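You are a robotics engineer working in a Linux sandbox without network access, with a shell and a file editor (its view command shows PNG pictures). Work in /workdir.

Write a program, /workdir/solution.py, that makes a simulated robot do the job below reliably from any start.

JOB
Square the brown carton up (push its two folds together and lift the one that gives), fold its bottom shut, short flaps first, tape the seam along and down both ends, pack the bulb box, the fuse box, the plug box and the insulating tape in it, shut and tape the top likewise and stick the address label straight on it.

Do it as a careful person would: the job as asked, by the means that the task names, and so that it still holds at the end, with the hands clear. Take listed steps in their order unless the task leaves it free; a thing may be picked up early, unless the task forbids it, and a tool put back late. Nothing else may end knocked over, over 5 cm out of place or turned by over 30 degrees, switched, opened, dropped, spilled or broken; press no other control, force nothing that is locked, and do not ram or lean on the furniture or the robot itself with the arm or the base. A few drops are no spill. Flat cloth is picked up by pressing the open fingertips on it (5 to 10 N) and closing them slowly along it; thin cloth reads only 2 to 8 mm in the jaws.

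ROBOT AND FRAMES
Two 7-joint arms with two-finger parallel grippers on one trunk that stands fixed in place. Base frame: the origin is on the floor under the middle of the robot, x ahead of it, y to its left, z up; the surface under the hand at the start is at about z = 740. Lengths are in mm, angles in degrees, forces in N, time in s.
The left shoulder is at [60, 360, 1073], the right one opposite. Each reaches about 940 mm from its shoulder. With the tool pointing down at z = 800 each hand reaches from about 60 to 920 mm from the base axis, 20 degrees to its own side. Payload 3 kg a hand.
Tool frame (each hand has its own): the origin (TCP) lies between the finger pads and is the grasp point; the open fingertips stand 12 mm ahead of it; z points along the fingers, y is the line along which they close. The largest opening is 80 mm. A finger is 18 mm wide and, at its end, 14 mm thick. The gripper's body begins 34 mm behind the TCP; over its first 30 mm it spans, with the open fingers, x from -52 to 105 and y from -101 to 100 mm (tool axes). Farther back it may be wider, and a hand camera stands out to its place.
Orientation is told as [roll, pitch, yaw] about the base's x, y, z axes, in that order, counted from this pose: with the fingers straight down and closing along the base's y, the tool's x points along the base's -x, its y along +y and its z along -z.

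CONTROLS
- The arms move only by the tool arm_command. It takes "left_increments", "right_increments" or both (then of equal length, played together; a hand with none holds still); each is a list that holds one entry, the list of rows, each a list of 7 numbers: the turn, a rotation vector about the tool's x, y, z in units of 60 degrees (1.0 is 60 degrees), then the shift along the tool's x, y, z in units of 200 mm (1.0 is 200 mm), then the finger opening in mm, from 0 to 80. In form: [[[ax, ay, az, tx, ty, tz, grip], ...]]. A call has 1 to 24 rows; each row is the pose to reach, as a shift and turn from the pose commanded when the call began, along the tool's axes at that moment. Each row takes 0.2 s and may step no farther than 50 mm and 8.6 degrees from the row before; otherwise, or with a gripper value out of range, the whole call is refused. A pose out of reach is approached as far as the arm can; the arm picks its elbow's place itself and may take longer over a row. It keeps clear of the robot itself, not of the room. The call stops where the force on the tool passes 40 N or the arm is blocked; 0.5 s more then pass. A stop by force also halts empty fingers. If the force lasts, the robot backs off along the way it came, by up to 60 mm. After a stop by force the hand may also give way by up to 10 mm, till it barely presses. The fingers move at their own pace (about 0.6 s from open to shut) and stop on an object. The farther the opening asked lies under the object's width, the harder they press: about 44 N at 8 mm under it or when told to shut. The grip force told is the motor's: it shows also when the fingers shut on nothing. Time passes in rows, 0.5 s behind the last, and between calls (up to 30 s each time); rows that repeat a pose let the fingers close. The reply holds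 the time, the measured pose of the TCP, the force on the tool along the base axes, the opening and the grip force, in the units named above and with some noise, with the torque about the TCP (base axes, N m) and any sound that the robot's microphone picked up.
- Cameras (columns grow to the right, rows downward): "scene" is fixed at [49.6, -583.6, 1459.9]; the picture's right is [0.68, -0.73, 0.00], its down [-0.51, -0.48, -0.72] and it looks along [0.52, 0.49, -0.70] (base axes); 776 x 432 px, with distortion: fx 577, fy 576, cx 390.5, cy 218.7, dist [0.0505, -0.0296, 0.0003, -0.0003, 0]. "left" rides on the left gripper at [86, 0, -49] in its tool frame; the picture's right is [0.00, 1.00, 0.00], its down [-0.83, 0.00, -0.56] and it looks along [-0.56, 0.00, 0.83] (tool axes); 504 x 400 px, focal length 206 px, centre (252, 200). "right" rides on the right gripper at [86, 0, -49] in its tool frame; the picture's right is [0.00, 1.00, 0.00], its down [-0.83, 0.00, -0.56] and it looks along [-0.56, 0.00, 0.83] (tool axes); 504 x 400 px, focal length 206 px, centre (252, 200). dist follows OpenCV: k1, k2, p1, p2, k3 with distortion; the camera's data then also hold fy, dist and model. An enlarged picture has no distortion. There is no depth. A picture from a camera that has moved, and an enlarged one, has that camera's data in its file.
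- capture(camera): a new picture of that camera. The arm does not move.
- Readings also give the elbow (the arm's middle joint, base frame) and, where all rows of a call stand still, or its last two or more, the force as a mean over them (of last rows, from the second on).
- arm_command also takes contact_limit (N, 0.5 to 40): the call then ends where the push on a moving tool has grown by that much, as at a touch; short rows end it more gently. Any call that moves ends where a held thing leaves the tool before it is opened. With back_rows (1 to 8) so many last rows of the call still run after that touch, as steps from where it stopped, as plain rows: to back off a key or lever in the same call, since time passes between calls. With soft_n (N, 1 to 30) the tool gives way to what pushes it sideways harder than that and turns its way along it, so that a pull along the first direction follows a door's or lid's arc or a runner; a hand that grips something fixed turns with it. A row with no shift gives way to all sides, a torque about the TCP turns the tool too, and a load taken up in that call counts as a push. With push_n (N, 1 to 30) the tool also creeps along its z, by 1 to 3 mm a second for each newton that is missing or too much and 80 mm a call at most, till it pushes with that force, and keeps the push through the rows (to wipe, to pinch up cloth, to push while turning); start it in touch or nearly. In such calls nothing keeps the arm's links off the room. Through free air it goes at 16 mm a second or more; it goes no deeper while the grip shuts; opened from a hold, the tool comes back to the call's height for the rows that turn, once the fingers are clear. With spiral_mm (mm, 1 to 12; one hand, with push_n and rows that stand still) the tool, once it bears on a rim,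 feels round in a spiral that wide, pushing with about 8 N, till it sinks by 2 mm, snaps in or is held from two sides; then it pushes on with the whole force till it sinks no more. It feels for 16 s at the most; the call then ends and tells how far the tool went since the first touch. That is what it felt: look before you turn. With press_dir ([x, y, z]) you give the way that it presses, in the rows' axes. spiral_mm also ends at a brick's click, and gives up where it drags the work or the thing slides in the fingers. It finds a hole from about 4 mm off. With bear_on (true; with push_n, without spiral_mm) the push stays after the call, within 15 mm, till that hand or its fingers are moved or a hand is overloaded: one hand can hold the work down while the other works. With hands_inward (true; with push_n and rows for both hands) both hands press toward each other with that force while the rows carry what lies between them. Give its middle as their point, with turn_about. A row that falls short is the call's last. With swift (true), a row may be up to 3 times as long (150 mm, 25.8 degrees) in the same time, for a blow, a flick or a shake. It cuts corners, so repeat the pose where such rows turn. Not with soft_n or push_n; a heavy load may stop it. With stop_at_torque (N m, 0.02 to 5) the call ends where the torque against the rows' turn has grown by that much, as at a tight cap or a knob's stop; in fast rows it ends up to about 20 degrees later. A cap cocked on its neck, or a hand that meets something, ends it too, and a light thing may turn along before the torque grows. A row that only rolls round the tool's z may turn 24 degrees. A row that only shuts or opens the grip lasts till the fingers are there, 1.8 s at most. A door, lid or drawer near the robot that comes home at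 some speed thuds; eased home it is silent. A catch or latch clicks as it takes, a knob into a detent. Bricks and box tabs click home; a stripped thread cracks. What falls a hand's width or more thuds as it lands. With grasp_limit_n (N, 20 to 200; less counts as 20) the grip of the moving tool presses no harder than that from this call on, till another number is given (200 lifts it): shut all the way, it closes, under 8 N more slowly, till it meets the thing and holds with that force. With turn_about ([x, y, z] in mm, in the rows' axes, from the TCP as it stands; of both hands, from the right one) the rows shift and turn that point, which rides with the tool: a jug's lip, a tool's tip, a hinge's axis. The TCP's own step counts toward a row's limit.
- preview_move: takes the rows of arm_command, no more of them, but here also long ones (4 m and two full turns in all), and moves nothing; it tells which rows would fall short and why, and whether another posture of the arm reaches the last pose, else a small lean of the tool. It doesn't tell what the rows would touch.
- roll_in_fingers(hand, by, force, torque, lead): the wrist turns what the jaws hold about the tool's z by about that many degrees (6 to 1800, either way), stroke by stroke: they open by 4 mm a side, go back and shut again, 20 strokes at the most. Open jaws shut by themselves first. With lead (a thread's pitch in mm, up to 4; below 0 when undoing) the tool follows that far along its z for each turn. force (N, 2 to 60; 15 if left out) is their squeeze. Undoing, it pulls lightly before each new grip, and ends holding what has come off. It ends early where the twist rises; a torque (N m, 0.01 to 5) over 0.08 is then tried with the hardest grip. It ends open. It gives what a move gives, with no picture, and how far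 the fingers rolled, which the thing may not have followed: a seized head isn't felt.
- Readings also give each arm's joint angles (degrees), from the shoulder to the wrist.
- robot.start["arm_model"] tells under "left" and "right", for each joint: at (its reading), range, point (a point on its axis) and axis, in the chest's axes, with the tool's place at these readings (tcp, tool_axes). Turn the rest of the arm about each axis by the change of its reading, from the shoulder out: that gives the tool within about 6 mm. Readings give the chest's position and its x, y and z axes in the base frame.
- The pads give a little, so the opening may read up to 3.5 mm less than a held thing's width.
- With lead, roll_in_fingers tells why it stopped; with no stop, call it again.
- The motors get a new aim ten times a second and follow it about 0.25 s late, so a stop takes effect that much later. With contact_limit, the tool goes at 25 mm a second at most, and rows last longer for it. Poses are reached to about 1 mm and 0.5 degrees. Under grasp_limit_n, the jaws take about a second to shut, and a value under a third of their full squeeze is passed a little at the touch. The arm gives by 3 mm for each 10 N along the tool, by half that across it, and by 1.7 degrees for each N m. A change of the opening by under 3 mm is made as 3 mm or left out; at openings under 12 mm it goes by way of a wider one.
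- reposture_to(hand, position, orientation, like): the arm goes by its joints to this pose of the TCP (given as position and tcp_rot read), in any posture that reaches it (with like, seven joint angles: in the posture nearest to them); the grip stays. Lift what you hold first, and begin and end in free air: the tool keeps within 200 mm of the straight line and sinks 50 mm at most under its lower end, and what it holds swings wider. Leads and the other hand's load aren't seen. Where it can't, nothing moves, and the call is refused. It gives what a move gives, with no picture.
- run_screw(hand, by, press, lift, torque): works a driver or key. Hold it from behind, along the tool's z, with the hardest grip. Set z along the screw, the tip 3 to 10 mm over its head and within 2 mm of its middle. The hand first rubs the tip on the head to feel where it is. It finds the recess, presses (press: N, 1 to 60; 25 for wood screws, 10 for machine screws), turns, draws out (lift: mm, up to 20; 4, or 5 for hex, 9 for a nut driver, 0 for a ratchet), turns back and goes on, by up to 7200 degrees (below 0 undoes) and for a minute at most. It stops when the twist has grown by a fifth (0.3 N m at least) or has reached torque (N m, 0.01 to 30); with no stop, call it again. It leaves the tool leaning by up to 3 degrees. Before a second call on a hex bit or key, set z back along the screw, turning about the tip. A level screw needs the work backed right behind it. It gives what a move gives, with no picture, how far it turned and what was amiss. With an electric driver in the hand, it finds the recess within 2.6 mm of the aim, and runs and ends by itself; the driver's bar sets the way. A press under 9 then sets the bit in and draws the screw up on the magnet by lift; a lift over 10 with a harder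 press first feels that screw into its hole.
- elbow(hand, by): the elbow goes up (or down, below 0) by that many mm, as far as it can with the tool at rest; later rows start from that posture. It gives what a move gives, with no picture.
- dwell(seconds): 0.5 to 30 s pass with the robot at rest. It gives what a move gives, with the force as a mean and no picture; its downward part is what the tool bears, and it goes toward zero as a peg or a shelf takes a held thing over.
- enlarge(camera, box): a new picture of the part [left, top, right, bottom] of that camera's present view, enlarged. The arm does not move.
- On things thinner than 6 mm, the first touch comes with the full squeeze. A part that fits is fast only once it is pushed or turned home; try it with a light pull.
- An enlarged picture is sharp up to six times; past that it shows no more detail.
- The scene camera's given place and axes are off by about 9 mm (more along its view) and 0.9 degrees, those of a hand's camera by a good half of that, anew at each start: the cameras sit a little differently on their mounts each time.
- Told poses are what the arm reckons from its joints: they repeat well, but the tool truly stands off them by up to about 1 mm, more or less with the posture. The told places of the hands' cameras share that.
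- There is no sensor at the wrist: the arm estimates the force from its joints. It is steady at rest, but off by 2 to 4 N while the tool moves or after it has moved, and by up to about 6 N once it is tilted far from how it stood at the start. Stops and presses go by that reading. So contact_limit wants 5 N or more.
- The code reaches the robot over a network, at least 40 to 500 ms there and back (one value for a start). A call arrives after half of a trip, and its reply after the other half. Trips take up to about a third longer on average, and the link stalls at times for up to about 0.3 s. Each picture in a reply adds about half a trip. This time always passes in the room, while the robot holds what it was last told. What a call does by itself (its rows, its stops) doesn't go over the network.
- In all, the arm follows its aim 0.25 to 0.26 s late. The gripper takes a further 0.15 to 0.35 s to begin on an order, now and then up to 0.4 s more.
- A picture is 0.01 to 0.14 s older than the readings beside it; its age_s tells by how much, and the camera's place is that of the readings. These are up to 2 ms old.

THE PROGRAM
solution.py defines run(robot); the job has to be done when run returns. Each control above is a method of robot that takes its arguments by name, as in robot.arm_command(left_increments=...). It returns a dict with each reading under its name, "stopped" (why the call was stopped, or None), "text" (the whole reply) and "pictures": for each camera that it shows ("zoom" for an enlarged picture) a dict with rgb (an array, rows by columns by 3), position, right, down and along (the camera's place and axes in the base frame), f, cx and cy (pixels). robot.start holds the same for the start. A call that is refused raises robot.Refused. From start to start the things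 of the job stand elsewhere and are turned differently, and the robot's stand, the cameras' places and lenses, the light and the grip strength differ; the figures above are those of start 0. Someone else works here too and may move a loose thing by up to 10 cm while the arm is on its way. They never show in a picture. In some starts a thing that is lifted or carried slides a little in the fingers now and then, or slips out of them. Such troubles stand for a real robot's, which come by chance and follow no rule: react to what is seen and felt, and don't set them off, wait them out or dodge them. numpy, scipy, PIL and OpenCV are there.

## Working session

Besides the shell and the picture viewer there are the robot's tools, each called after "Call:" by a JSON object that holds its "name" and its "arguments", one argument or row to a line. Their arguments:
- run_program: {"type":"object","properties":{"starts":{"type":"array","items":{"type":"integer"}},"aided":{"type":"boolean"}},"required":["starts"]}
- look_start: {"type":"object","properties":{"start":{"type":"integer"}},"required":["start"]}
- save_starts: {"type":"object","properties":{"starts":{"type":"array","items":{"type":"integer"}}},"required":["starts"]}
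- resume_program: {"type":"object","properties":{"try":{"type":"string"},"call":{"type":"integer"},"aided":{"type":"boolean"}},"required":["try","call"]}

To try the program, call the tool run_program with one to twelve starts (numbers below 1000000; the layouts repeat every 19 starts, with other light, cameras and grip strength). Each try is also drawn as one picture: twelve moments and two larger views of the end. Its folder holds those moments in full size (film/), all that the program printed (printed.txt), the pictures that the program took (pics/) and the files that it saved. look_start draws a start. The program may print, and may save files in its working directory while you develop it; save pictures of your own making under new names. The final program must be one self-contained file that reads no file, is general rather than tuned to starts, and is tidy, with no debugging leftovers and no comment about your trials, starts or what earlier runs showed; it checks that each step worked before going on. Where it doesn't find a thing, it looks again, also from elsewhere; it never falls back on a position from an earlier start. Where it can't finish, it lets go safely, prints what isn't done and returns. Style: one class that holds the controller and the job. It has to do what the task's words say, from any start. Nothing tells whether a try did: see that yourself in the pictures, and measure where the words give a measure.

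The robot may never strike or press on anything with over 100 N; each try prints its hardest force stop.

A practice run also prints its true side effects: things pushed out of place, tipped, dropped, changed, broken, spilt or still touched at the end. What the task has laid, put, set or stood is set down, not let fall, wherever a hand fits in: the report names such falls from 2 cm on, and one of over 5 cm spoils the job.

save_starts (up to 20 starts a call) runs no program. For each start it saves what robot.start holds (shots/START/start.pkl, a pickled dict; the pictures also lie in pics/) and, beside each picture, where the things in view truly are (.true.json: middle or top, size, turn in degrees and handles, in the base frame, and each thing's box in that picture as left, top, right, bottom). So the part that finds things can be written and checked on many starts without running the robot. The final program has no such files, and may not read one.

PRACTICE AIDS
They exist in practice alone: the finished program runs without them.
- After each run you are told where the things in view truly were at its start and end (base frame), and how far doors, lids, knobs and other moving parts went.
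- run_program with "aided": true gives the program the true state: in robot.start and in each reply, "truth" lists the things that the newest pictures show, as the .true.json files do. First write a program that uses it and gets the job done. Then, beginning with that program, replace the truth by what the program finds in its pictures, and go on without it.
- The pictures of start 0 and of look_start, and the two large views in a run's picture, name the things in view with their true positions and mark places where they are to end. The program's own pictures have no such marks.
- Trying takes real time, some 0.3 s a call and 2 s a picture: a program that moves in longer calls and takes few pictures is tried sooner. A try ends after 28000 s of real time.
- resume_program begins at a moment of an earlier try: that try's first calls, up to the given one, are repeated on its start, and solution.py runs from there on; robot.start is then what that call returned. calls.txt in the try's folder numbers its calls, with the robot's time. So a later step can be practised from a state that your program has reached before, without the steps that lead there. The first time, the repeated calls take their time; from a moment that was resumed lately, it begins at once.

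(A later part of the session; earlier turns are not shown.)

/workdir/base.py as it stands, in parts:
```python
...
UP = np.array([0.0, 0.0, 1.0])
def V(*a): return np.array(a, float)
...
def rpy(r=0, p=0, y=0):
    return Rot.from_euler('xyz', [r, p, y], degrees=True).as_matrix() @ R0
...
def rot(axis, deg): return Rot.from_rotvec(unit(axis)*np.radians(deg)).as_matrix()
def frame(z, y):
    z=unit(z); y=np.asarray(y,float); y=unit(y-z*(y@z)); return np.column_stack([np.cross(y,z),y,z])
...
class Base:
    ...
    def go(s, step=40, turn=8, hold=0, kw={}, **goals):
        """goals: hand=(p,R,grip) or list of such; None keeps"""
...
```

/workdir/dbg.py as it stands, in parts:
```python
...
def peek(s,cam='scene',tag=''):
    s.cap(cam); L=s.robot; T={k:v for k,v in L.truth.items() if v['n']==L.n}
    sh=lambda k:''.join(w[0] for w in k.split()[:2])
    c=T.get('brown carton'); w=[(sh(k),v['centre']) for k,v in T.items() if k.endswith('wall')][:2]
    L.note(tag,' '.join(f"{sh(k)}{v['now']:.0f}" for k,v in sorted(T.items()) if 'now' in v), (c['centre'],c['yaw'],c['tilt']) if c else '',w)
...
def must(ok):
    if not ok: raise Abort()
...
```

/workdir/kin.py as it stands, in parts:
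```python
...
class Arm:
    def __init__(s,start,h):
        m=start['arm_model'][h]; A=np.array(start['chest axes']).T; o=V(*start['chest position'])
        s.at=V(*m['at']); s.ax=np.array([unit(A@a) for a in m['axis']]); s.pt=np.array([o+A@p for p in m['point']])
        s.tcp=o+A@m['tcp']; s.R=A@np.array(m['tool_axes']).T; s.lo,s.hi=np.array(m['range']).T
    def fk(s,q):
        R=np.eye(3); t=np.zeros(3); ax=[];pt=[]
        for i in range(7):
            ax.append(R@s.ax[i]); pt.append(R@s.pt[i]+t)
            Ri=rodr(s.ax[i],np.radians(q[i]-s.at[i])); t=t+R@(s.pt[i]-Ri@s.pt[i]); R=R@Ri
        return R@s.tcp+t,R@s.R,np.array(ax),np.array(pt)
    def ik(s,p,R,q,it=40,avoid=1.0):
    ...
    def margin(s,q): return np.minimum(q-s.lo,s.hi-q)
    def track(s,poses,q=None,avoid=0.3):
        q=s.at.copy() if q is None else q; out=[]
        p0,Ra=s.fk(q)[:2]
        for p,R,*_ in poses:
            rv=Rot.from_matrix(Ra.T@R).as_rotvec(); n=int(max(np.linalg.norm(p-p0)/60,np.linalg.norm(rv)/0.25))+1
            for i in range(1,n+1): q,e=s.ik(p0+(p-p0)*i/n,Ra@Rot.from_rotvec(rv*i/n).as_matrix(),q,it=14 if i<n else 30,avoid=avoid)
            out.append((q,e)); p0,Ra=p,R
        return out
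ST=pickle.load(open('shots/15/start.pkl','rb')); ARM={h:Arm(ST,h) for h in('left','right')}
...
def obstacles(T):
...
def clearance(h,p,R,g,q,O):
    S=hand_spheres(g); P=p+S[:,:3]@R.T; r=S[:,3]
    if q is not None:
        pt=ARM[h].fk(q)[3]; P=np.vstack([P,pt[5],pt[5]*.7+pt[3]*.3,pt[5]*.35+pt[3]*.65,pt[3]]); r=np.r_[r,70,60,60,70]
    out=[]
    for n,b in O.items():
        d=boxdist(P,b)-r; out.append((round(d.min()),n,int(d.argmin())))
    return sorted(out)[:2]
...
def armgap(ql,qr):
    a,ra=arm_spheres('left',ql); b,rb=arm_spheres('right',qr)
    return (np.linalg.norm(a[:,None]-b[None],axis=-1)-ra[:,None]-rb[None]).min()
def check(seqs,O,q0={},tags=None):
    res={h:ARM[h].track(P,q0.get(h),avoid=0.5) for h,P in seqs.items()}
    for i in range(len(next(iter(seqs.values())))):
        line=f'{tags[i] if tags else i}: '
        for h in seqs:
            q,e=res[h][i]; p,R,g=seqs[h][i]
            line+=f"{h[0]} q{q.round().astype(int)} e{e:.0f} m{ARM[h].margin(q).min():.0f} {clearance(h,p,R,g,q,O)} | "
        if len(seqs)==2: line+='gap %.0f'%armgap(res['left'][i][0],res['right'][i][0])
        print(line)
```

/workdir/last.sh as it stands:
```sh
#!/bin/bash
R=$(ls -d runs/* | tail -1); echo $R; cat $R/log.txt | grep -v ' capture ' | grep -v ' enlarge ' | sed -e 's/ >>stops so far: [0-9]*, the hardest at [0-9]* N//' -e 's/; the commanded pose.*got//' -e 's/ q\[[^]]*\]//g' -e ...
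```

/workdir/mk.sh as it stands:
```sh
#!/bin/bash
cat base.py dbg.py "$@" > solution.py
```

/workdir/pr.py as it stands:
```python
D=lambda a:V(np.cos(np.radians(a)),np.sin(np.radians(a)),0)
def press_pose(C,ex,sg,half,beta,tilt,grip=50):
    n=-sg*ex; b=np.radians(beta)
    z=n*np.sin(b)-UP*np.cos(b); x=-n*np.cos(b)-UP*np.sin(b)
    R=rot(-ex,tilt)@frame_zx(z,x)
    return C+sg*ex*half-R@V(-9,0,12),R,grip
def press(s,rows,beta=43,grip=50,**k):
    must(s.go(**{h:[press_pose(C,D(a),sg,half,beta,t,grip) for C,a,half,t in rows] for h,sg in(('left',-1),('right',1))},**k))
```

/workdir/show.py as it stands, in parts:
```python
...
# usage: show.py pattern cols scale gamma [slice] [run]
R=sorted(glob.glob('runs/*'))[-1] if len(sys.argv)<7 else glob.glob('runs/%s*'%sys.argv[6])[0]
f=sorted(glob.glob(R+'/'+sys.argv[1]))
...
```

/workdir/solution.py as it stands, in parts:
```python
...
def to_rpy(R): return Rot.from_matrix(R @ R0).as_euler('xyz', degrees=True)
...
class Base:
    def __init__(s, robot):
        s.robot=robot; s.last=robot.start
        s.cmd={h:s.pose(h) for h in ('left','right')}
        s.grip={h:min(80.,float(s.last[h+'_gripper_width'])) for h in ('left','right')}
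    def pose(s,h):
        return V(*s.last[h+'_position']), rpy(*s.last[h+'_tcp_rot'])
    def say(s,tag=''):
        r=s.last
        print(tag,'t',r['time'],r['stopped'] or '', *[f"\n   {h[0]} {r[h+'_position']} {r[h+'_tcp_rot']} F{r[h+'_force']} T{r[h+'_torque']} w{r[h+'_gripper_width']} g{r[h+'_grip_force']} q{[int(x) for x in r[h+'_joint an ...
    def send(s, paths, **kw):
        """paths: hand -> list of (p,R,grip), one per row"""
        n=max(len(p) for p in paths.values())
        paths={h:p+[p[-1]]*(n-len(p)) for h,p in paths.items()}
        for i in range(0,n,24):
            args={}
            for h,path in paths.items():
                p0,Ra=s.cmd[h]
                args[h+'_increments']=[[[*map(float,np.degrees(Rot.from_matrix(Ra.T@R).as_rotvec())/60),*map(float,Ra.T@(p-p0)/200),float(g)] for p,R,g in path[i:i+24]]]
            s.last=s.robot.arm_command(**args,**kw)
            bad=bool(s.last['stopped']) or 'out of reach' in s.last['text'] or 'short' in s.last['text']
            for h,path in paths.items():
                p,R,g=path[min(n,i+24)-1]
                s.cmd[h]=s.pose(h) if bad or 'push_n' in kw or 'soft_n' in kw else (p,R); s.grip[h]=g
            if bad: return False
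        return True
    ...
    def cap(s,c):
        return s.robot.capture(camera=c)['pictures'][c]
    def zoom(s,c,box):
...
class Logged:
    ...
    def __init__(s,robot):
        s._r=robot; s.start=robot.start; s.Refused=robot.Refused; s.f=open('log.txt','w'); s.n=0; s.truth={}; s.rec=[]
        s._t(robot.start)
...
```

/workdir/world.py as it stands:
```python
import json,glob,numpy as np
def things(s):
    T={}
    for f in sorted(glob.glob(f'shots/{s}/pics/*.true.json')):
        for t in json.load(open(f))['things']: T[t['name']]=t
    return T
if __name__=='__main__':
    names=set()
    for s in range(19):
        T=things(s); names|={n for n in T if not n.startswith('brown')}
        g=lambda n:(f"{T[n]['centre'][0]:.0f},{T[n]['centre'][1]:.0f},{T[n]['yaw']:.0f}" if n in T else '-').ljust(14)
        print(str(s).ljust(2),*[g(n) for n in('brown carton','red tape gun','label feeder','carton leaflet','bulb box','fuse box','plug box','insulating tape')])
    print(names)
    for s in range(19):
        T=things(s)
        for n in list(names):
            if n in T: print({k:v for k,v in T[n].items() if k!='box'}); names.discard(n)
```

```bash
cd /workdir
cat > e3.py <<'E'
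def padpose(C,ex,sg,half,b):
    n=-sg*ex; b=np.radians(b); z=n*np.sin(b)-UP*np.cos(b); y=n*np.cos(b)+UP*np.sin(b)
    k=1 if sg>0 else -1
    R=frame(z,y*k); return C+sg*ex*half-R@V(0,-40*k,12),R,80
def main(s,L):
    R=rpy(0,0,90)@rot([0,1,0],45)
    p=V(441,-297,897+14.85)
    must(s.go(right=[(p+UP*100,R,0),(p+UP*10,R,0)]))
    s.go(step=3,right=(p-UP*2.5,),hold=2)
    s.go(step=3,right=(p-UP*2.5+V(15,0,0),),hold=2); peek(s,'right','roof drag')
    s.go(step=3,right=(p-UP*2.5,),hold=2); peek(s,'right','roof drag back')
    s.go(step=20,right=(p+UP*80,None,80))
    C=V(441,-297,860); ex=D(-85)
    def pp(C,half,**k): must(s.go(**{h:padpose(C,ex,sg,half,38) for h,sg in(('left',-1),('right',1))},**k))
    pp(C+UP*100,130); pp(C,124,step=25); pp(C,110,step=3,hold=2)
    pp(C+UP*20,110,step=5); peek(s,'right','pad lift'); peek(s,'scene')
    pp(C,110,step=5); pp(C,124,step=5)
E
./mk.sh pr.py e3.py
```

```text
(no output)
```

Call:
{"name": "resume_program", "arguments": {
  "try": "runs/014_start15",
  "call": 42,
  "aided": true
}}

```text
start 15: the program ran to its end; ended at 101 s after 2 calls; force stops 0; side effects: none; picture: runs/026_start15/film.png
truly, at the start (base frame, mm): brown carton middle [427.0, -180.0, 742.0], turned -83.0 degrees; bulb box middle [330.0, 7.0, 760.0], turned -36.0 degrees; brown carton inside top [383.0, -186.0, 818.0], turned -83.0 degrees; fuse box middle [395.0, 105.0, 752.0], turned -99.0 degrees; plug box middle [560.0, 116.0, 760.0], turned -168.0 degrees; insulating tape middle [430.0, 17.0, 749.0], turned 88.0 degrees; address label middle [575.0, -6.0, 815.0], turned -111.0 degrees; label feeder middle [599.0, -15.0, 777.0], turned -111.0 degrees; brown carton back top flap middle [533.0, -319.0,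 751.0], turned to 0.0 degrees (shut 90.0, open 0.0); brown carton back wall middle [445.0, -329.0, 751.0], turned to 178.0 degrees (shut 90.0, open 0.0); box file middle [813.0, 65.0, 890.0], turned -88.0 degrees; brown carton right top flap middle [533.0, -354.0, 744.0], turned to -0.0 degrees (shut 90.0, open 0.0); brown carton right wall middle [449.0, -364.0, 744.0], turned to 2.0 degrees (shut 90.0, open 0.0); brown carton back bottom flap middle [356.0, -340.0, 751.0], turned to 0.0 degrees (shut 90.0, open 0.0); brown carton right bottom flap middle [364.0, -374.0, 744.0], turned to -0.0 degrees (shut 90.0, open 0.0); brown carton front top flap middle [515.0, -170.0, 742.0], turned to 0.0 degrees (shut 90.0, open 0.0)
truly, at the end (base frame, mm): brown carton middle [442.0, -299.0, 742.0], turned -85.0 degrees; bulb box middle [330.0, 7.0, 760.0], turned -36.0 degrees; fuse box middle [395.0, 105.0, 752.0], turned -99.0 degrees; insulating tape middle [430.0, 17.0, 749.0], turned 88.0 degrees; brown carton back wall middle [442.0, -291.0, 895.0], turned to 87.4 degrees (shut 90.0, open 0.0); brown carton back bottom flap middle [353.0, -299.0, 895.0], turned to 0.1 degrees (shut 90.0, open 0.0); brown carton back top flap middle [530.0, -284.0, 894.0], turned to 1.4 degrees (shut 90.0, open 0.0); brown carton right wall middle [452.0, -406.0, 819.0], turned to 92.6 degrees (shut 90.0, open 0.0); brown carton left wall middle [432.0, -184.0, 819.0], turned to 92.6 degrees (shut 90.0, open 0.0); brown carton right bottom flap middle [367.0, -414.0, 819.0], turned to -0.0 degrees (shut 90.0, open 0.0); brown carton right top flap middle [537.0, -398.0, 818.0], turned to 1.5 degrees (shut 90.0, open 0.0); brown carton left bottom flap middle [347.0, -191.0, 819.0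], turned to 0.0 degrees (shut 90.0, open 0.0); brown carton left top flap middle [516.0, -175.0, 818.0], turned to -1.4 degrees (shut 90.0, open 0.0); brown carton front bottom flap middle [354.0, -306.0, 742.0], turned to 0.2 degrees (shut 90.0, open 0.0); brown carton front top flap middle [531.0, -291.0, 743.0], turned to 1.2 degrees (shut 90.0, open 0.0); label feeder middle [599.0, -15.0, 777.0], turned -111.0 degrees
truly, parts that move: brown carton back top flap turns from 90 (shut) to 0 (open) degrees: 0 at the start, 0 to 1.4 on the way, 1.4 at the end; brown carton back wall turns from 90 (shut) to 0 (open) degrees: 178 at the start, 87.4 to 178 on the way, 87.4 at the end; brown carton right top flap turns from 90 (shut) to 0 (open) degrees: -0 at the start, -0 to 1.5 on the way, 1.5 at the end; brown carton right wall turns from 90 (shut) to 0 (open) degrees: 2 at the start, 2 to 92.6 on the way, 92.6 at the end; brown carton back bottom flap turns from 90 (shut) to 0 (open) degrees: 0 at the start, 0 to 0.1 on the way, 0.1 at the end; brown carton right bottom flap turns from 90 (shut) to 0 (open) degrees: -0 at the start, -0 to -0 on the way, -0 at the end; brown carton front top flap turns from 90 (shut) to 0 (open) degrees: 0 at the start, 0 to 1.2 on the way, 1.2 at the end; brown carton left wall turns from 90 (shut) to 0 (open) degrees: 92.6 at the start, 92.6 to 92.6 on the way, 92.6 at the end
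```

```bash
cd /workdir; ./last.sh 40
```

```text
runs/026_start15
1 t101.2   |r [441.0 -296.4 982.1] [0.1 44.8 90.0] F[0.3 0.4 3.0] w0.0 g20 >>right hand out of reach, approached as far as the arm can: row 14 (row 14: the arm would meet the other arm; short by 30.0 mm and 0.0 degrees) / stops so far: 3, the hardest at 48 N
# ABORT
#  bb0 bt1 bw87 fb0 ft1 lb0 lt-1 lw93 rb-0 rt2 rw93 ([442.0, -299.0, 742.0], -85.0, 0) [('bw', [442.0, -291.0, 895.0]), ('rw', [452.0, -406.0, 819.0])]
```

```bash
cd /workdir; python3 - <<'E'
t=open('e3.py').read()
t=t.replace("    R=rpy(0,0,90)@rot([0,1,0],45)\n","    must(s.go(left=(V(450,100,1080),rpy(0,0,-40))))\n    R=rpy(0,0,90)@rot([0,1,0],-45)@rot([0,0,1],0)\n    R=rpy(0,0,-90)@rot([0,1,0],45)\n")
open('e3.py','w').write(t)
E
./mk.sh pr.py e3.py; cat e3.py | head -12
```

```text
def padpose(C,ex,sg,half,b):
    n=-sg*ex; b=np.radians(b); z=n*np.sin(b)-UP*np.cos(b); y=n*np.cos(b)+UP*np.sin(b)
    k=1 if sg>0 else -1
    R=frame(z,y*k); return C+sg*ex*half-R@V(0,-40*k,12),R,80
def main(s,L):
    must(s.go(left=(V(450,100,1080),rpy(0,0,-40))))
    R=rpy(0,0,90)@rot([0,1,0],-45)@rot([0,0,1],0)
    R=rpy(0,0,-90)@rot([0,1,0],45)
    p=V(441,-297,897+14.85)
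    must(s.go(right=[(p+UP*100,R,0),(p+UP*10,R,0)]))
    s.go(step=3,right=(p-UP*2.5,),hold=2)
    s.go(step=3,right=(p-UP*2.5+V(15,0,0),),hold=2); peek(s,'right','roof drag')
```

Call:
{"name": "resume_program", "arguments": {
  "try": "runs/014_start15",
  "call": 42,
  "aided": true
}}

```text
start 15: the program ran to its end; ended at 105 s after 3 calls; force stops 0; side effects: none; picture: runs/027_start15/film.png
truly, at the start (base frame, mm): brown carton middle [427.0, -180.0, 742.0], turned -83.0 degrees; bulb box middle [330.0, 7.0, 760.0], turned -36.0 degrees; brown carton inside top [383.0, -186.0, 818.0], turned -83.0 degrees; fuse box middle [395.0, 105.0, 752.0], turned -99.0 degrees; plug box middle [560.0, 116.0, 760.0], turned -168.0 degrees; insulating tape middle [430.0, 17.0, 749.0], turned 88.0 degrees; address label middle [575.0, -6.0, 815.0], turned -111.0 degrees; label feeder middle [599.0, -15.0, 777.0], turned -111.0 degrees; brown carton back top flap middle [533.0, -319.0, 751.0], turned to 0.0 degrees (shut 90.0, open 0.0); brown carton back wall middle [445.0, -329.0, 751.0], turned to 178.0 degrees (shut 90.0, open 0.0); box file middle [813.0, 65.0, 890.0], turned -88.0 degrees; brown carton right top flap middle [533.0, -354.0, 744.0], turned to -0.0 degrees (shut 90.0, open 0.0); brown carton right wall middle [449.0, -364.0, 744.0], turned to 2.0 degrees (shut 90.0, open 0.0); brown carton back bottom flap middle [356.0, -340.0, 751.0], turned to 0.0 degrees (shut 90.0, open 0.0); brown carton right bottom flap middle [364.0, -374.0, 744.0], turned to -0.0 degrees (shut 90.0, open 0.0); brown carton front top flap middle [515.0, -170.0, 742.0], turned to 0.0 degrees (shut 90.0, open 0.0)
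truly, at the end (base frame, mm): brown carton middle [442.0, -299.0, 742.0], turned -85.0 degrees; bulb box middle [330.0, 7.0, 760.0], turned -36.0 degrees; fuse box middle [395.0, 105.0, 752.0], turned -99.0 degrees; plug box middle [560.0, 116.0, 760.0], turned -168.0 degrees; insulating tape middle [430.0, 17.0, 749.0], turned 88.0 degrees; address label middle [575.0, -6.0, 815.0], turned -111.0 degrees; brown carton back wall middle [442.0, -291.0, 895.0], turned to 87.4 degrees (shut 90.0, open 0.0); brown carton back top flap middle [530.0, -284.0, 894.0], turned to 1.4 degrees (shut 90.0, open 0.0); brown carton back bottom flap middle [353.0, -299.0, 895.0], turned to 0.1 degrees (shut 90.0, open 0.0); brown carton right wall middle [452.0, -406.0, 819.0], turned to 92.6 degrees (shut 90.0, open 0.0); brown carton right top flap middle [537.0, -398.0, 818.0], turned to 1.5 degrees (shut 90.0, open 0.0); brown carton right bottom flap middle [367.0, -414.0, 819.0], turned to -0.0 degrees (shut 90.0, open 0.0); brown carton left wall middle [432.0, -184.0, 819.0], turned to 92.6 degrees (shut 90.0, open 0.0); brown carton left top flap middle [516.0, -175.0, 818.0], turned to -1.4 degrees (shut 90.0, open 0.0); brown carton left bottom flap middle [347.0, -191.0, 819.0], turned to 0.0 degrees (shut 90.0, open 0.0); brown carton front top flap middle [531.0, -291.0, 743.0], turned to 1.2 degrees (shut 90.0, open 0.0)
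truly, parts that move: brown carton back top flap turns from 90 (shut) to 0 (open) degrees: 0 at the start, 0 to 1.4 on the way, 1.4 at the end; brown carton back wall turns from 90 (shut) to 0 (open) degrees: 178 at the start, 87.4 to 178 on the way, 87.4 at the end; brown carton right top flap turns from 90 (shut) to 0 (open) degrees: -0 at the start, -0 to 1.5 on the way, 1.5 at the end; brown carton right wall turns from 90 (shut) to 0 (open) degrees: 2 at the start, 2 to 92.6 on the way, 92.6 at the end; brown carton back bottom flap turns from 90 (shut) to 0 (open) degrees: 0 at the start, 0 to 0.1 on the way, 0.1 at the end; brown carton right bottom flap turns from 90 (shut) to 0 (open) degrees: -0 at the start, -0 to -0 on the way, -0 at the end; brown carton front top flap turns from 90 (shut) to 0 (open) degrees: 0 at the start, 0 to 1.2 on the way, 1.2 at the end; brown carton left wall turns from 90 (shut) to 0 (open) degrees: 92.6 at the start, 92.6 to 92.6 on the way, 92.6 at the end
```

```bash
cd /workdir; ./last.sh 40
```

```text
runs/027_start15
1 t100.1   |l [449.1 100.4 1079.3] [-0.1 -0.2 -40.0] F[0.3 0.0 -0.8] w59.8 g0
2 t104.8   |r [447.6 -313.1 1015.5] [-19.6 40.4 -118.4] F[-0.9 -1.0 1.1] w0.0 g19 >>right hand out of reach, approached as far as the arm can: row 20 (row 20: joint 2, 7 at its end (1 is at the shoulder); short by 4.0 mm and 5.0 degrees) / stops so far: 3, the hardest at 48 N
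# ABORT
#  bb0 bt1 bw87 ft1 lb0 lt-1 lw93 rb-0 rt2 rw93 ([442.0, -299.0, 742.0], -85.0, 0) [('bw', [442.0, -291.0, 895.0]), ('rw', [452.0, -406.0, 819.0])]
```

```bash
cd /workdir; cat > dry.py <<'E'
"""dry run of solution.py on the kinematic model: python3 dry.py run call [start]"""
import sys,re,glob,io,builtins,numpy as np,pickle
from kin import *
import kin
def state(run,call):
    q={h:ARM[h].at.copy() for h in ARM}; w={h:80. for h in ARM}
    if run=='-': return q,w
    for l in open(glob.glob('runs/%s*'%run)[0]+'/log.txt'):
        m=re.match(r'(\d+) ',l)
        if not m or int(m[1])>call: continue
        for m in re.finditer(r'\|([lr]) .*? w([\d.-]+) g\S+ q\[([^]]*)\]',l):
            h='left' if m[1]=='l' else 'right'; q[h]=V(*map(float,m[3].split())); w[h]=float(m[2])
    return q,w
class Fake:
    class Refused(Exception): pass
    def __init__(s,q,w,T):
        s.q=q; s.w=w; s.O=obstacles(T); s.P={h:ARM[h].fk(q[h])[:2] for h in q}; s.n=0; s.t=0; s.start=s.reply(); s.start['arm_model']=ST['arm_model']
    def reply(s):
        r=dict(time=round(s.t,1),stopped=None,text='',pictures={})
        for h in s.q:
            r.update({h+'_position':list(s.P[h][0].round(1)),h+'_tcp_rot':list(to_rpy(s.P[h][1]).round(2)),h+'_force':[0,0,0],h+'_torque':[0,0,0],h+'_gripper_width':s.w[h],h+'_grip_force':0,h+'_joint angles':list(s.q[h])})
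        r['chest position']=ST['chest position']; r['chest axes']=ST['chest axes']
        return r
    def arm_command(s,**k):
        s.n+=1; P0=dict(s.P); worst={}; gap=1e9
        rows={h:k[h+'_increments'][0] for h in s.q if h+'_increments' in k}; N=len(next(iter(rows.values()))); s.t+=N*.2+.6
        for i in range(N):
            for h in rows:
                a=V(*rows[h][i]); p=P0[h][0]+P0[h][1]@a[3:6]*200; R=P0[h][1]@Rot.from_rotvec(np.radians(a[:3]*60)).as_matrix()
                if np.linalg.norm(p-s.P[h][0])>50.01 or np.degrees(Rot.from_matrix(R@s.P[h][1].T).magnitude())>8.61: print('STEP too long',s.n,i)
                s.q[h],e=ARM[h].ik(p,R,s.q[h],it=14,avoid=.3); s.P[h]=(p,R); s.w[h]=a[6]
                m=ARM[h].margin(s.q[h]); c=clearance(h,p,R,a[6],s.q[h],s.O)[0]
                o=worst.setdefault(h,[0,(999,0),(999,'')]); o[0]=max(o[0],e); o[1]=min(o[1],(m.min(),int(m.argmin())+1)); o[2]=min(o[2],c[:2])
            gap=min(gap,armgap(s.q['left'],s.q['right']))
        if ALL or gap<15 or any(o[0]>2 or o[1][0]<4 or o[2][0]<3 for o in worst.values()):
            print(s.n,'gap %.0f'%gap,*[f"| {h[0]} {s.P[h][0].round()} {to_rpy(s.P[h][1]).round()} err {o[0]:.0f} marg {o[1][0]:.0f}(j{o[1][1]}) clear {o[2]} q{s.q[h].round().astype(int)}" for h,o in worst.items()])
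        return s.reply()
    def dwell(s,seconds): s.n+=1; s.t+=seconds; return s.reply()
    def capture(s,camera): s.n+=1; r=s.reply(); r['pictures']={camera:None}; return r
    def enlarge(s,camera,box): s.n+=1; r=s.reply(); r['pictures']={'zoom':None}; return r
if __name__=='__main__':
    ALL='all' in sys.argv; a=[x for x in sys.argv[1:] if x!='all']
    q,w=state(a[0],int(a[1])); F=Fake(q,w,things(int(a[2]) if len(a)>2 else 15))
    G={}; exec(open('solution.py').read().replace("open('log.txt','w')","open('/tmp/drylog.txt','w')"),G); G['DRY']=True; G['run'](F); print('dry ok',F.n,'calls',round(F.t),'s')
E
sed -i '/rot(\[0,1,0\],-45)/d; s/R=rpy(0,0,-90)@rot/R=rpy(0,0,90)@rot/' e3.py; ./mk.sh pr.py e3.py; python3 dry.py 014 42 all
```

```text
1 gap 329 | l [ 450.  100. 1080.] [ -0.  -0. -40.] err 0 marg 37(j4) clear (153, 'box file') q[-78  31 119 131 -29  68  16]
2 gap 96 | r [ 441. -297.  922.] [ 0. 45. 90.] err 0 marg 26(j4) clear (170, 'table') q[ 25   0   0 146 -44  66 -34]
3 gap 102 | r [ 441. -297.  909.] [ 0. 45. 90.] err 0 marg 28(j4) clear (157, 'table') q[ 25   2   0 146 -45  64 -33]
4 gap 105 | r [ 456. -297.  909.] [ 0. 45. 90.] err 0 marg 29(j4) clear (157, 'table') q[ 25   4  -1 143 -46  64 -34]
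6 gap 104 | r [ 441. -297.  909.] [ 0. 45. 90.] err 0 marg 28(j4) clear (157, 'table') q[ 25   2   0 146 -45  64 -33]
8 gap 96 | r [ 441. -297.  992.] [ 0. 45. 90.] err 0 marg 28(j4) clear (174, 'table') q[ 26  -9   1 144 -41  74 -41]
9 gap 93 | l [ 432. -192.  994.] [-38.  -0.   5.] err 0 marg 42(j6) clear (177, 'label feeder') q[ -1  28  57 123  -3   9  54] | r [ 450. -402.  994.] [38.  0.  5.] err 0 marg 29(j4) clear (213, 'table') q[ 10 -13 -30 145  31  66 -41]
10 gap 81 | l [ 432. -198.  894.] [-38.  -0.   5.] err 0 marg 32(j6) clear (110, 'label feeder') q[ 12  38  43 121  -7  -1  53] | r [ 450. -396.  894.] [38.  0.  5.] err 0 marg 27(j4) clear (113, 'table') q[ 12   2 -30 147  44  57 -56]
11 gap 53 | l [ 434. -212.  894.] [-38.  -0.   5.] err 0 marg 32(j6) clear (110, 'label feeder') q[ 15  39  41 119  -6   0  54] | r [ 448. -383.  894.] [38.  0.  5.] err 0 marg 26(j4) clear (113, 'table') q[ 13   1 -29 148  45  56 -55]
12 gap 53 | l [ 434. -212.  914.] [-38.  -0.   5.] err 0 marg 33(j6) clear (117, 'label feeder') q[ 13  37  43 119  -6   2  54] | r [ 448. -383.  914.] [38.  0.  5.] err 0 marg 26(j4) clear (118, 'table') q[ 13  -2 -29 148  41  57 -51]
15 gap 53 | l [ 434. -212.  894.] [-38.  -0.   5.] err 0 marg 33(j6) clear (113, 'table') q[ 15  39  41 119  -6   0  53] | r [ 448. -383.  894.] [38.  0.  5.] err 0 marg 26(j4) clear (113, 'table') q[ 13   1 -29 148  45  56 -55]
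16 gap 63 | l [ 432. -198.  894.] [-38.  -0.   5.] err 0 marg 32(j6) clear (110, 'label feeder') q[ 12  38  43 121  -6  -1  53] | r [ 450. -396.  894.] [38.  0.  5.] err 0 marg 27(j4) clear (113, 'table') q[ 12   2 -30 147  44  57 -56]
dry ok 16 calls 24 s
```

Call:
{"name": "resume_program", "arguments": {
  "try": "runs/014_start15",
  "call": 42,
  "aided": true
}}

```text
start 15: the program ran to its end; ended at 124 s after 16 calls; force stops 0; side effects: none; picture: runs/028_start15/film.png
truly, at the start (base frame, mm): brown carton middle [427.0, -180.0, 742.0], turned -83.0 degrees; bulb box middle [330.0, 7.0, 760.0], turned -36.0 degrees; brown carton inside top [383.0, -186.0, 818.0], turned -83.0 degrees; fuse box middle [395.0, 105.0, 752.0], turned -99.0 degrees; plug box middle [560.0, 116.0, 760.0], turned -168.0 degrees; insulating tape middle [430.0, 17.0, 749.0], turned 88.0 degrees; address label middle [575.0, -6.0, 815.0], turned -111.0 degrees; label feeder middle [599.0, -15.0, 777.0], turned -111.0 degrees; brown carton back top flap middle [533.0, -319.0, 751.0], turned to 0.0 degrees (shut 90.0, open 0.0); brown carton back wall middle [445.0, -329.0, 751.0], turned to 178.0 degrees (shut 90.0, open 0.0); box file middle [813.0, 65.0, 890.0], turned -88.0 degrees; brown carton right top flap middle [533.0, -354.0, 744.0], turned to -0.0 degrees (shut 90.0, open 0.0); brown carton right wall middle [449.0, -364.0, 744.0], turned to 2.0 degrees (shut 90.0, open 0.0); brown carton back bottom flap middle [356.0, -340.0, 751.0], turned to 0.0 degrees (shut 90.0, open 0.0); brown carton right bottom flap middle [364.0, -374.0, 744.0], turned to -0.0 degrees (shut 90.0, open 0.0); brown carton front top flap middle [515.0, -170.0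, 742.0], turned to 0.0 degrees (shut 90.0, open 0.0)
truly, at the end (base frame, mm): brown carton middle [442.0, -297.0, 742.0], turned -85.0 degrees; bulb box middle [330.0, 7.0, 760.0], turned -36.0 degrees; fuse box middle [395.0, 105.0, 752.0], turned -99.0 degrees; insulating tape middle [430.0, 17.0, 749.0], turned 88.0 degrees; address label middle [575.0, -6.0, 815.0], turned -111.0 degrees; brown carton right wall middle [452.0, -408.0, 819.0], turned to 90.1 degrees (shut 90.0, open 0.0); brown carton left wall middle [431.0, -185.0, 819.0], turned to 90.1 degrees (shut 90.0, open 0.0); brown carton back wall middle [442.0, -297.0, 895.0], turned to 89.9 degrees (shut 90.0, open 0.0); brown carton right bottom flap middle [368.0, -416.0, 819.0], turned to -0.0 degrees (shut 90.0, open 0.0); brown carton left top flap middle [516.0, -177.0, 819.0], turned to -1.4 degrees (shut 90.0, open 0.0); brown carton right top flap middle [537.0, -399.0, 819.0], turned to 1.5 degrees (shut 90.0, open 0.0); brown carton left bottom flap middle [347.0, -193.0, 819.0], turned to 0.0 degrees (shut 90.0, open 0.0); brown carton back bottom flap middle [353.0, -305.0, 895.0], turned to 0.1 degrees (shut 90.0, open 0.0); brown carton back top flap middle [530.0, -288.0, 895.0], turned to 1.4 degrees (shut 90.0, open 0.0); brown carton front bottom flap middle [353.0, -305.0, 742.0], turned to 0.2 degrees (shut 90.0, open 0.0); brown carton front top flap middle [530.0, -289.0, 743.0], turned to 1.3 degrees (shut 90.0, open 0.0)
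truly, parts that move: brown carton back top flap turns from 90 (shut) to 0 (open) degrees: 0 at the start, 0 to 1.4 on the way, 1.4 at the end; brown carton back wall turns from 90 (shut) to 0 (open) degrees: 178 at the start, 87 to 178 on the way, 89.9 at the end; brown carton right top flap turns from 90 (shut) to 0 (open) degrees: -0 at the start, -0 to 1.5 on the way, 1.5 at the end; brown carton right wall turns from 90 (shut) to 0 (open) degrees: 2 at the start, 2 to 93 on the way, 90.1 at the end; brown carton back bottom flap turns from 90 (shut) to 0 (open) degrees: 0 at the start, 0 to 0.1 on the way, 0.1 at the end; brown carton right bottom flap turns from 90 (shut) to 0 (open) degrees: -0 at the start, -0 to -0 on the way, -0 at the end; brown carton front top flap turns from 90 (shut) to 0 (open) degrees: 0 at the start, 0 to 5.2 on the way, 1.3 at the end; brown carton left wall turns from 90 (shut) to 0 (open) degrees: 92.6 at the start, 90.1 to 93 on the way, 90.1 at the end
```

```bash
cd /workdir; ./last.sh 40
```

```text
runs/028_start15
1 t100.1   |l [449.1 100.4 1079.3] [-0.1 -0.2 -40.0] F[0.3 0.0 -0.8] w59.8 g0
2 t103.8   |r [441.2 -296.0 921.1] [0.1 44.8 90.2] F[0.1 -0.7 2.2] w0.0 g19
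3 t105.8   |r [441.3 -295.6 911.7] [0.1 44.7 90.2] F[-0.9 -0.2 9.0] w0.0 g20
4 t107.8   |r [455.7 -294.3 915.7] [0.3 44.8 90.4] F[-6.3 -0.5 22.4] w0.0 g19
# roof drag bb0 bt1 bw87 ft5 lb0 lt-1 lw93 rb-0 rt2 rw93 ([443.0, -299.0, 746.0], -85.0, 5) [('bw', [456.0, -289.0, 899.0]), ('rw', [459.0, -405.0, 823.0])]
6 t110.1   |r [441.5 -295.7 911.9] [0.0 44.7 90.2] F[1.1 0.2 7.7] w0.0 g20
# roof drag back bb0 bt1 bw87 ft1 lb0 lt-1 lw93 rb-0 rt2 rw93 ([443.0, -299.0, 742.0], -85.0, 0) [('bw', [442.0, -291.0, 895.0]), ('rw', [452.0, -406.0, 819.0])]
8 t111.9   |r [441.3 -296.2 992.1] [0.0 44.6 90.3] F[0.6 -0.2 2.3] w80.1 g0
9 t115.3   |l [432.0 -191.4 994.3] [-38.1 -0.1 4.8] F[0.6 1.8 0.2] w79.8 g0 |r [450.4 -401.8 994.6] [38.3 -0.4 4.7] F[-0.4 0.4 -0.2] w80.1 g0
10 t117.0   |l [432.2 -198.2 894.5] [-38.2 -0.1 4.7] F[0.5 2.9 0.4] w79.8 g0 |r [449.6 -395.5 894.6] [38.2 -0.4 4.9] F[-1.9 -1.5 1.3] w80.1 g0
11 t119.0   |l [434.3 -208.3 894.0] [-37.5 0.0 4.9] F[-0.3 10.8 1.4] w80.1 g2 |r [449.7 -385.5 895.0] [37.6 -0.2 5.1] F[-0.5 -10.6 -2.0] w80.1 g0
12 t120.4   |l [434.4 -208.5 913.4] [-37.4 -0.1 5.0] F[0.5 9.4 -1.9] w80.1 g1 |r [450.0 -385.3 914.6] [37.5 -0.1 4.9] F[0.6 -8.5 0.0] w80.1 g0
# pad lift bb0 bt1 bw90 fb0 lb0 lt-1 lw90 rb-0 rt2 rw90 ([443.0, -299.0, 762.0], -85.0, 0) [('bw', [443.0, -296.0, 916.0]), ('rw', [453.0, -409.0, 840.0])]
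#  bb0 bt1 bw90 fb0 lb0 lt-1 lw90 rb-0 rt2 rw90 ([443.0, -299.0, 762.0], -85.0, 0) [('bw', [443.0, -296.0, 916.0]), ('rw', [453.0, -409.0, 840.0])]
15 t122.2   |l [434.7 -208.3 894.1] [-37.5 -0.1 5.0] F[-0.7 9.9 2.1] w80.1 g1 |r [450.0 -385.2 895.3] [37.5 -0.2 4.8] F[0.2 -9.4 0.5] w80.1 g0
16 t123.5   |l [432.0 -198.1 894.7] [-38.1 -0.2 4.9] F[0.6 1.2 0.8] w79.8 g0 |r [450.2 -395.4 894.1] [38.1 0.0 5.0] F[0.1 -1.1 -0.1] w80.1 g0
```

```bash
cd /workdir
cat > pr.py <<'E'
D=lambda a:V(np.cos(np.radians(a)),np.sin(np.radians(a)),0)
def pad_pose(C,ex,sg,half,b,tilt,off,flip=False):
    """C carton centre, off: contact offset from centre in the hand's tilted frame (ahead, up)"""
    n=-sg*ex; b=np.radians(b); z=n*np.sin(b)-UP*np.cos(b); y=n*np.cos(b)+UP*np.sin(b)
    k=(1 if sg>0 else -1)*(-1 if flip else 1); Q=rot(-ex,tilt)
    R=Q@frame(z,y*k); return C+Q@(np.cross(UP,ex)*off[0]+UP*off[1])+sg*ex*half-R@V(0,-40*k,12),R,80
E
cat > k2.py <<'E'
from kin import *
import itertools,sys
exec(open('pr.py').read())
T=things(15); O=obstacles(T)
def ev(seqs,q0={}):
    res={h:ARM[h].track(P,q0.get(h),avoid=0.4) for h,P in seqs.items()}
    o={}
    for h in seqs:
        m=np.array([ARM[h].margin(q) for q,e in res[h]])
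        c=min(clearance(h,*P,q,O)[0][:2] for P,(q,e) in zip(seqs[h],res[h]))
        o[h[0]]=(round(max(e for q,e in res[h])),round(m.min()),'j%d'%(m.min(0).argmin()+1),int(m.min(1).argmin()),c)
    if len(seqs)==2: o['gap']=round(min(armgap(a[0],b[0]) for a,b in zip(res['left'],res['right'])))
    return o
if __name__=='__main__':
  for t0,(C1,a1) in itertools.product((-35,-20,-5),((V(440,-280,865),-85),(V(440,-280,865),-60),(V(480,-280,865),-40))):
    b=42; off=rot([0,0,1],-t0)[:2,:2]@V(0,45); off=V(-45*np.sin(np.radians(t0)),45*np.cos(np.radians(t0)))
    C0=V(441,-297,818)
    rows=[(C0+UP*100,-85,t0),(C0,-85,t0)]+[(C0+(C1-C0)*f+UP*50*np.sin(np.pi*f),-85+(a1+85)*f,t0+90*f) for f in(.25,.5,.75,1)]
    print(t0,C1,a1,ev({h:[pad_pose(C,D(a),sg,113,b,t,off) for C,a,t in rows] for h,sg in(('left',-1),('right',1))}))
E
python3 k2.py
```

```text
-35 [ 440. -280.  865.] -85 {'l': (0, 0, 'j6', 1, (18, 'box file')), 'r': (0, 12, 'j4', 0, (113, 'table')), 'gap': 77}
-35 [ 440. -280.  865.] -60 {'l': (0, 0, 'j6', 1, (61, 'label feeder')), 'r': (0, 12, 'j4', 0, (113, 'table')), 'gap': 77}
-35 [ 480. -280.  865.] -40 {'l': (0, 0, 'j6', 1, (70, 'label feeder')), 'r': (0, 12, 'j4', 0, (113, 'table')), 'gap': 77}
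-20 [ 440. -280.  865.] -85 {'l': (0, 10, 'j6', 1, (-3, 'box file')), 'r': (0, 18, 'j4', 0, (89, 'table')), 'gap': 77}
-20 [ 440. -280.  865.] -60 {'l': (0, 10, 'j6', 1, (44, 'label feeder')), 'r': (0, 18, 'j4', 0, (89, 'table')), 'gap': 77}
-20 [ 480. -280.  865.] -40 {'l': (0, 6, 'j2', 5, (56, 'label feeder')), 'r': (10, 18, 'j4', 0, (89, 'table')), 'gap': 71}
-5 [ 440. -280.  865.] -85 {'l': (0, 30, 'j6', 1, (-10, 'box file')), 'r': (0, 25, 'j4', 1, (66, 'table')), 'gap': 77}
-5 [ 440. -280.  865.] -60 {'l': (0, 30, 'j6', 1, (18, 'label feeder')), 'r': (0, 25, 'j4', 1, (66, 'table')), 'gap': 77}
-5 [ 480. -280.  865.] -40 {'l': (0, 30, 'j6', 1, (40, 'label feeder')), 'r': (39, 11, 'j2', 5, (66, 'table')), 'gap': 57}
```

```bash
cd /workdir; cat >> pr.py <<'E'
HS=(('left',-1),('right',1))
def both(s,f,rows,**k): must(s.go(**{h:[f(sg,*r) for r in rows] for h,sg in HS},**k))
def turn90(s,C0,a0,C1,a1,t0=-15,b=40,up=47,H=109.5,lift=45):
    off=V(-up*np.sin(np.radians(t0)),up*np.cos(np.radians(t0)))
    f=lambda sg,C,a,half,t:pad_pose(C,D(a),sg,half,b,t,off)
    both(s,f,[(C0+UP*100,a0,128,t0),(C0,a0,128,t0)],step=30)
    both(s,f,[(C0,a0,H,t0)],step=4,hold=2)
    rows=[(C0+UP*25,a0,H,t0)]
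    for k in np.arange(1,10)/9:
        t=np.radians(90*k); C=C0+(C1-C0)*k
        C[2]=740+(C0[2]-740)*np.cos(t)+(C1[2]-740)*np.sin(t)+(22 if k<1 else 10); rows.append((C,a0+(a1-a0)*k,H,t0+90*k))
    both(s,f,rows,step=20,turn=5); peek(s,'scene','air')
    both(s,f,[(C1,a1,H,t0+90)],step=4,hold=1)
    both(s,f,[(C1,a1,126,t0+90)],step=5)
    both(s,f,[(C1+UP*150,a1,135,t0+90),(C1+UP*200,a1,150,t0+45),(C1+UP*200,a1,170,0)],step=30)
def flap_pose(C,ex,sg,half,phi,r,b,gap=0):
    """C: hinge-level centre; inner finger's tip on the flap's outer face at radius r"""
    n=-sg*ex; p=np.radians(phi); bb=np.radians(b)
    d=n*np.sin(p)+UP*np.cos(p); o=-n*np.cos(p)+UP*np.sin(p)
    z=n*np.sin(bb)-UP*np.cos(bb); y=n*np.cos(bb)+UP*np.sin(bb); k=1 if sg>0 else -1
    R=frame(z,y*k); e=40+(12 if y@o<0 else 0)
    return C+sg*ex*half+d*r+o*(1.75+gap)-z*12-y*e,R,80
E
cat > e3.py <<'E'
def main(s,L):
    C1=V(460,-270,865); a=-60
    turn90(s,V(442,-297,818.5),-85,C1,a)
    peek(s,'scene','stood'); peek(s,'left')
    C=V(460,-270,911.5); f=lambda sg,phi,r,b,gap=0:flap_pose(C,D(a),sg,111.75,phi,r,b,gap)
    both(s,f,[(0,130,30,25),(0,50,30,15)],step=25)
    both(s,f,[(p,50,30) for p in range(0,91,10)],step=8); peek(s,'scene','at 90')
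    both(s,f,[(p,50,30) for p in range(80,19,-10)],step=8); peek(s,'scene','back')
    both(s,f,[(p,50-max(0,p-90)*.2,30) for p in range(30,131,10)],step=8); peek(s,'scene','at 130')
    both(s,f,[(p,45,30) for p in range(120,49,-10)],step=8); peek(s,'scene','back')
E
./mk.sh pr.py e3.py; python3 dry.py 014 42
```

```text
dry ok 19 calls 37 s
```

Call:
{"name": "resume_program", "arguments": {
  "try": "runs/014_start15",
  "call": 42,
  "aided": true
}}

```text
start 15: the program ran to its end; ended at 111 s after 5 calls; force stops 0; side effects: parcel right is still touched; parcel left is still touched; picture: runs/029_start15/film.png
truly, at the start (base frame, mm): brown carton middle [427.0, -180.0, 742.0], turned -83.0 degrees; bulb box middle [330.0, 7.0, 760.0], turned -36.0 degrees; brown carton inside top [383.0, -186.0, 818.0], turned -83.0 degrees; fuse box middle [395.0, 105.0, 752.0], turned -99.0 degrees; plug box middle [560.0, 116.0, 760.0], turned -168.0 degrees; insulating tape middle [430.0, 17.0, 749.0], turned 88.0 degrees; address label middle [575.0, -6.0, 815.0], turned -111.0 degrees; label feeder middle [599.0, -15.0, 777.0], turned -111.0 degrees; brown carton back top flap middle [533.0, -319.0, 751.0], turned to 0.0 degrees (shut 90.0, open 0.0); brown carton back wall middle [445.0, -329.0, 751.0], turned to 178.0 degrees (shut 90.0, open 0.0); box file middle [813.0, 65.0, 890.0], turned -88.0 degrees; brown carton right top flap middle [533.0, -354.0, 744.0], turned to -0.0 degrees (shut 90.0, open 0.0); brown carton right wall middle [449.0, -364.0, 744.0], turned to 2.0 degrees (shut 90.0, open 0.0); brown carton back bottom flap middle [356.0, -340.0, 751.0], turned to 0.0 degrees (shut 90.0, open 0.0); brown carton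 right bottom flap middle [364.0, -374.0, 744.0], turned to -0.0 degrees (shut 90.0, open 0.0); brown carton front top flap middle [515.0, -170.0, 742.0], turned to 0.0 degrees (shut 90.0, open 0.0)
truly, at the end (base frame, mm): brown carton middle [398.0, -304.0, 867.0], turned -60.0 degrees; bulb box middle [330.0, 7.0, 760.0], turned -36.0 degrees; brown carton inside top [463.0, -266.0, 914.0], turned -60.0 degrees; fuse box middle [395.0, 105.0, 752.0], turned -99.0 degrees; insulating tape middle [430.0, 17.0, 749.0], turned 88.0 degrees; address label middle [575.0, -6.0, 815.0], turned -111.0 degrees; brown carton left wall middle [409.0, -170.0, 869.0], turned to 88.6 degrees (shut 90.0, open 0.0); brown carton right wall middle [522.0, -363.0, 870.0], turned to 88.6 degrees (shut 90.0, open 0.0); brown carton back wall middle [533.0, -229.0, 872.0], turned to 91.4 degrees (shut 90.0, open 0.0); brown carton right bottom flap middle [519.0, -364.0, 955.0], turned to -0.0 degrees (shut 90.0, open 0.0); brown carton left bottom flap middle [406.0, -171.0, 954.0], turned to 0.0 degrees (shut 90.0, open 0.0); brown carton back bottom flap middle [530.0, -231.0, 961.0], turned to 0.1 degrees (shut 90.0, open 0.0); brown carton left top flap middle [411.0, -168.0, 784.0], turned to -1.4 degrees (shut 90.0, open 0.0); brown carton right top flap middle [524.0, -361.0, 785.0], turned to 1.5 degrees (shut 90.0, open 0.0); brown carton back top flap middle [535.0, -228.0, 783.0], turned to 1.3 degrees (shut 90.0, open 0.0); brown carton front bottom flap middle [396.0, -305.0, 956.0], turned to 0.2 degrees (shut 90.0, open 0.0)
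truly, parts that move: brown carton back top flap turns from 90 (shut) to 0 (open) degrees: 0 at the start, 0 to 1.4 on the way, 1.3 at the end; brown carton back wall turns from 90 (shut) to 0 (open) degrees: 178 at the start, 87.4 to 178 on the way, 91.4 at the end; brown carton right top flap turns from 90 (shut) to 0 (open) degrees: -0 at the start, -0 to 1.5 on the way, 1.5 at the end; brown carton right wall turns from 90 (shut) to 0 (open) degrees: 2 at the start, 2 to 92.6 on the way, 88.6 at the end; brown carton back bottom flap turns from 90 (shut) to 0 (open) degrees: 0 at the start, 0 to 0.1 on the way, 0.1 at the end; brown carton right bottom flap turns from 90 (shut) to 0 (open) degrees: -0 at the start, -0 to -0 on the way, -0 at the end; brown carton front top flap turns from 90 (shut) to 0 (open) degrees: 0 at the start, 0 to 1.2 on the way, 1.2 at the end; brown carton left wall turns from 90 (shut) to 0 (open) degrees: 92.6 at the start, 88.6 to 92.6 on the way, 88.6 at the end
```

```bash
cd /workdir; ./last.sh 40
```

```text
runs/029_start15
1 t101.4   |l [424.0 -193.3 899.6] [-40.4 -15.1 5.1] F[1.1 0.6 0.8] w79.8 g0 |r [442.0 -401.9 898.8] [40.1 -15.0 5.2] F[-2.2 -1.3 0.1] w80.1 g0
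2 t103.5   |l [426.1 -207.7 898.2] [-39.6 -15.0 5.2] F[-0.2 12.0 0.9] w80.1 g1 |r [441.5 -387.0 899.5] [39.3 -15.0 5.0] F[-0.1 -11.7 0.1] w80.1 g1
3 t109.0   |l [485.8 -162.0 935.4] [-39.8 58.2 24.6] F[-3.3 12.5 0.7] w80.1 g2 |r [562.5 -324.7 936.0] [39.2 58.3 25.1] F[3.6 -9.5 -0.5] w80.1 g0
4 t110.9  stopped in row 5 (right hand): the arm was blocked (hand on something outside); the commanded pose is now the measured one |l [484.0 -152.6 883.7] [-40.4 74.9 28.5] F[1.4 4.4 0.4] w80.1 g1 |r [575.7 -307.6 886.2] [37.8 74.4 29.0] F[0.4 -1.8 -0.5] w80.1 g0 >>the right wrist leant on something, up to 18 N / stops so far:
# ABORT
#  bb0 bt1 bw91 fb0 ft1 lb0 lt-1 lw89 rb-0 rt2 rw89 ([398.0, -304.0, 867.0], -60.0, 88) [('bw', [533.0, -229.0, 872.0]), ('rw', [522.0, -363.0, 870.0])]
```

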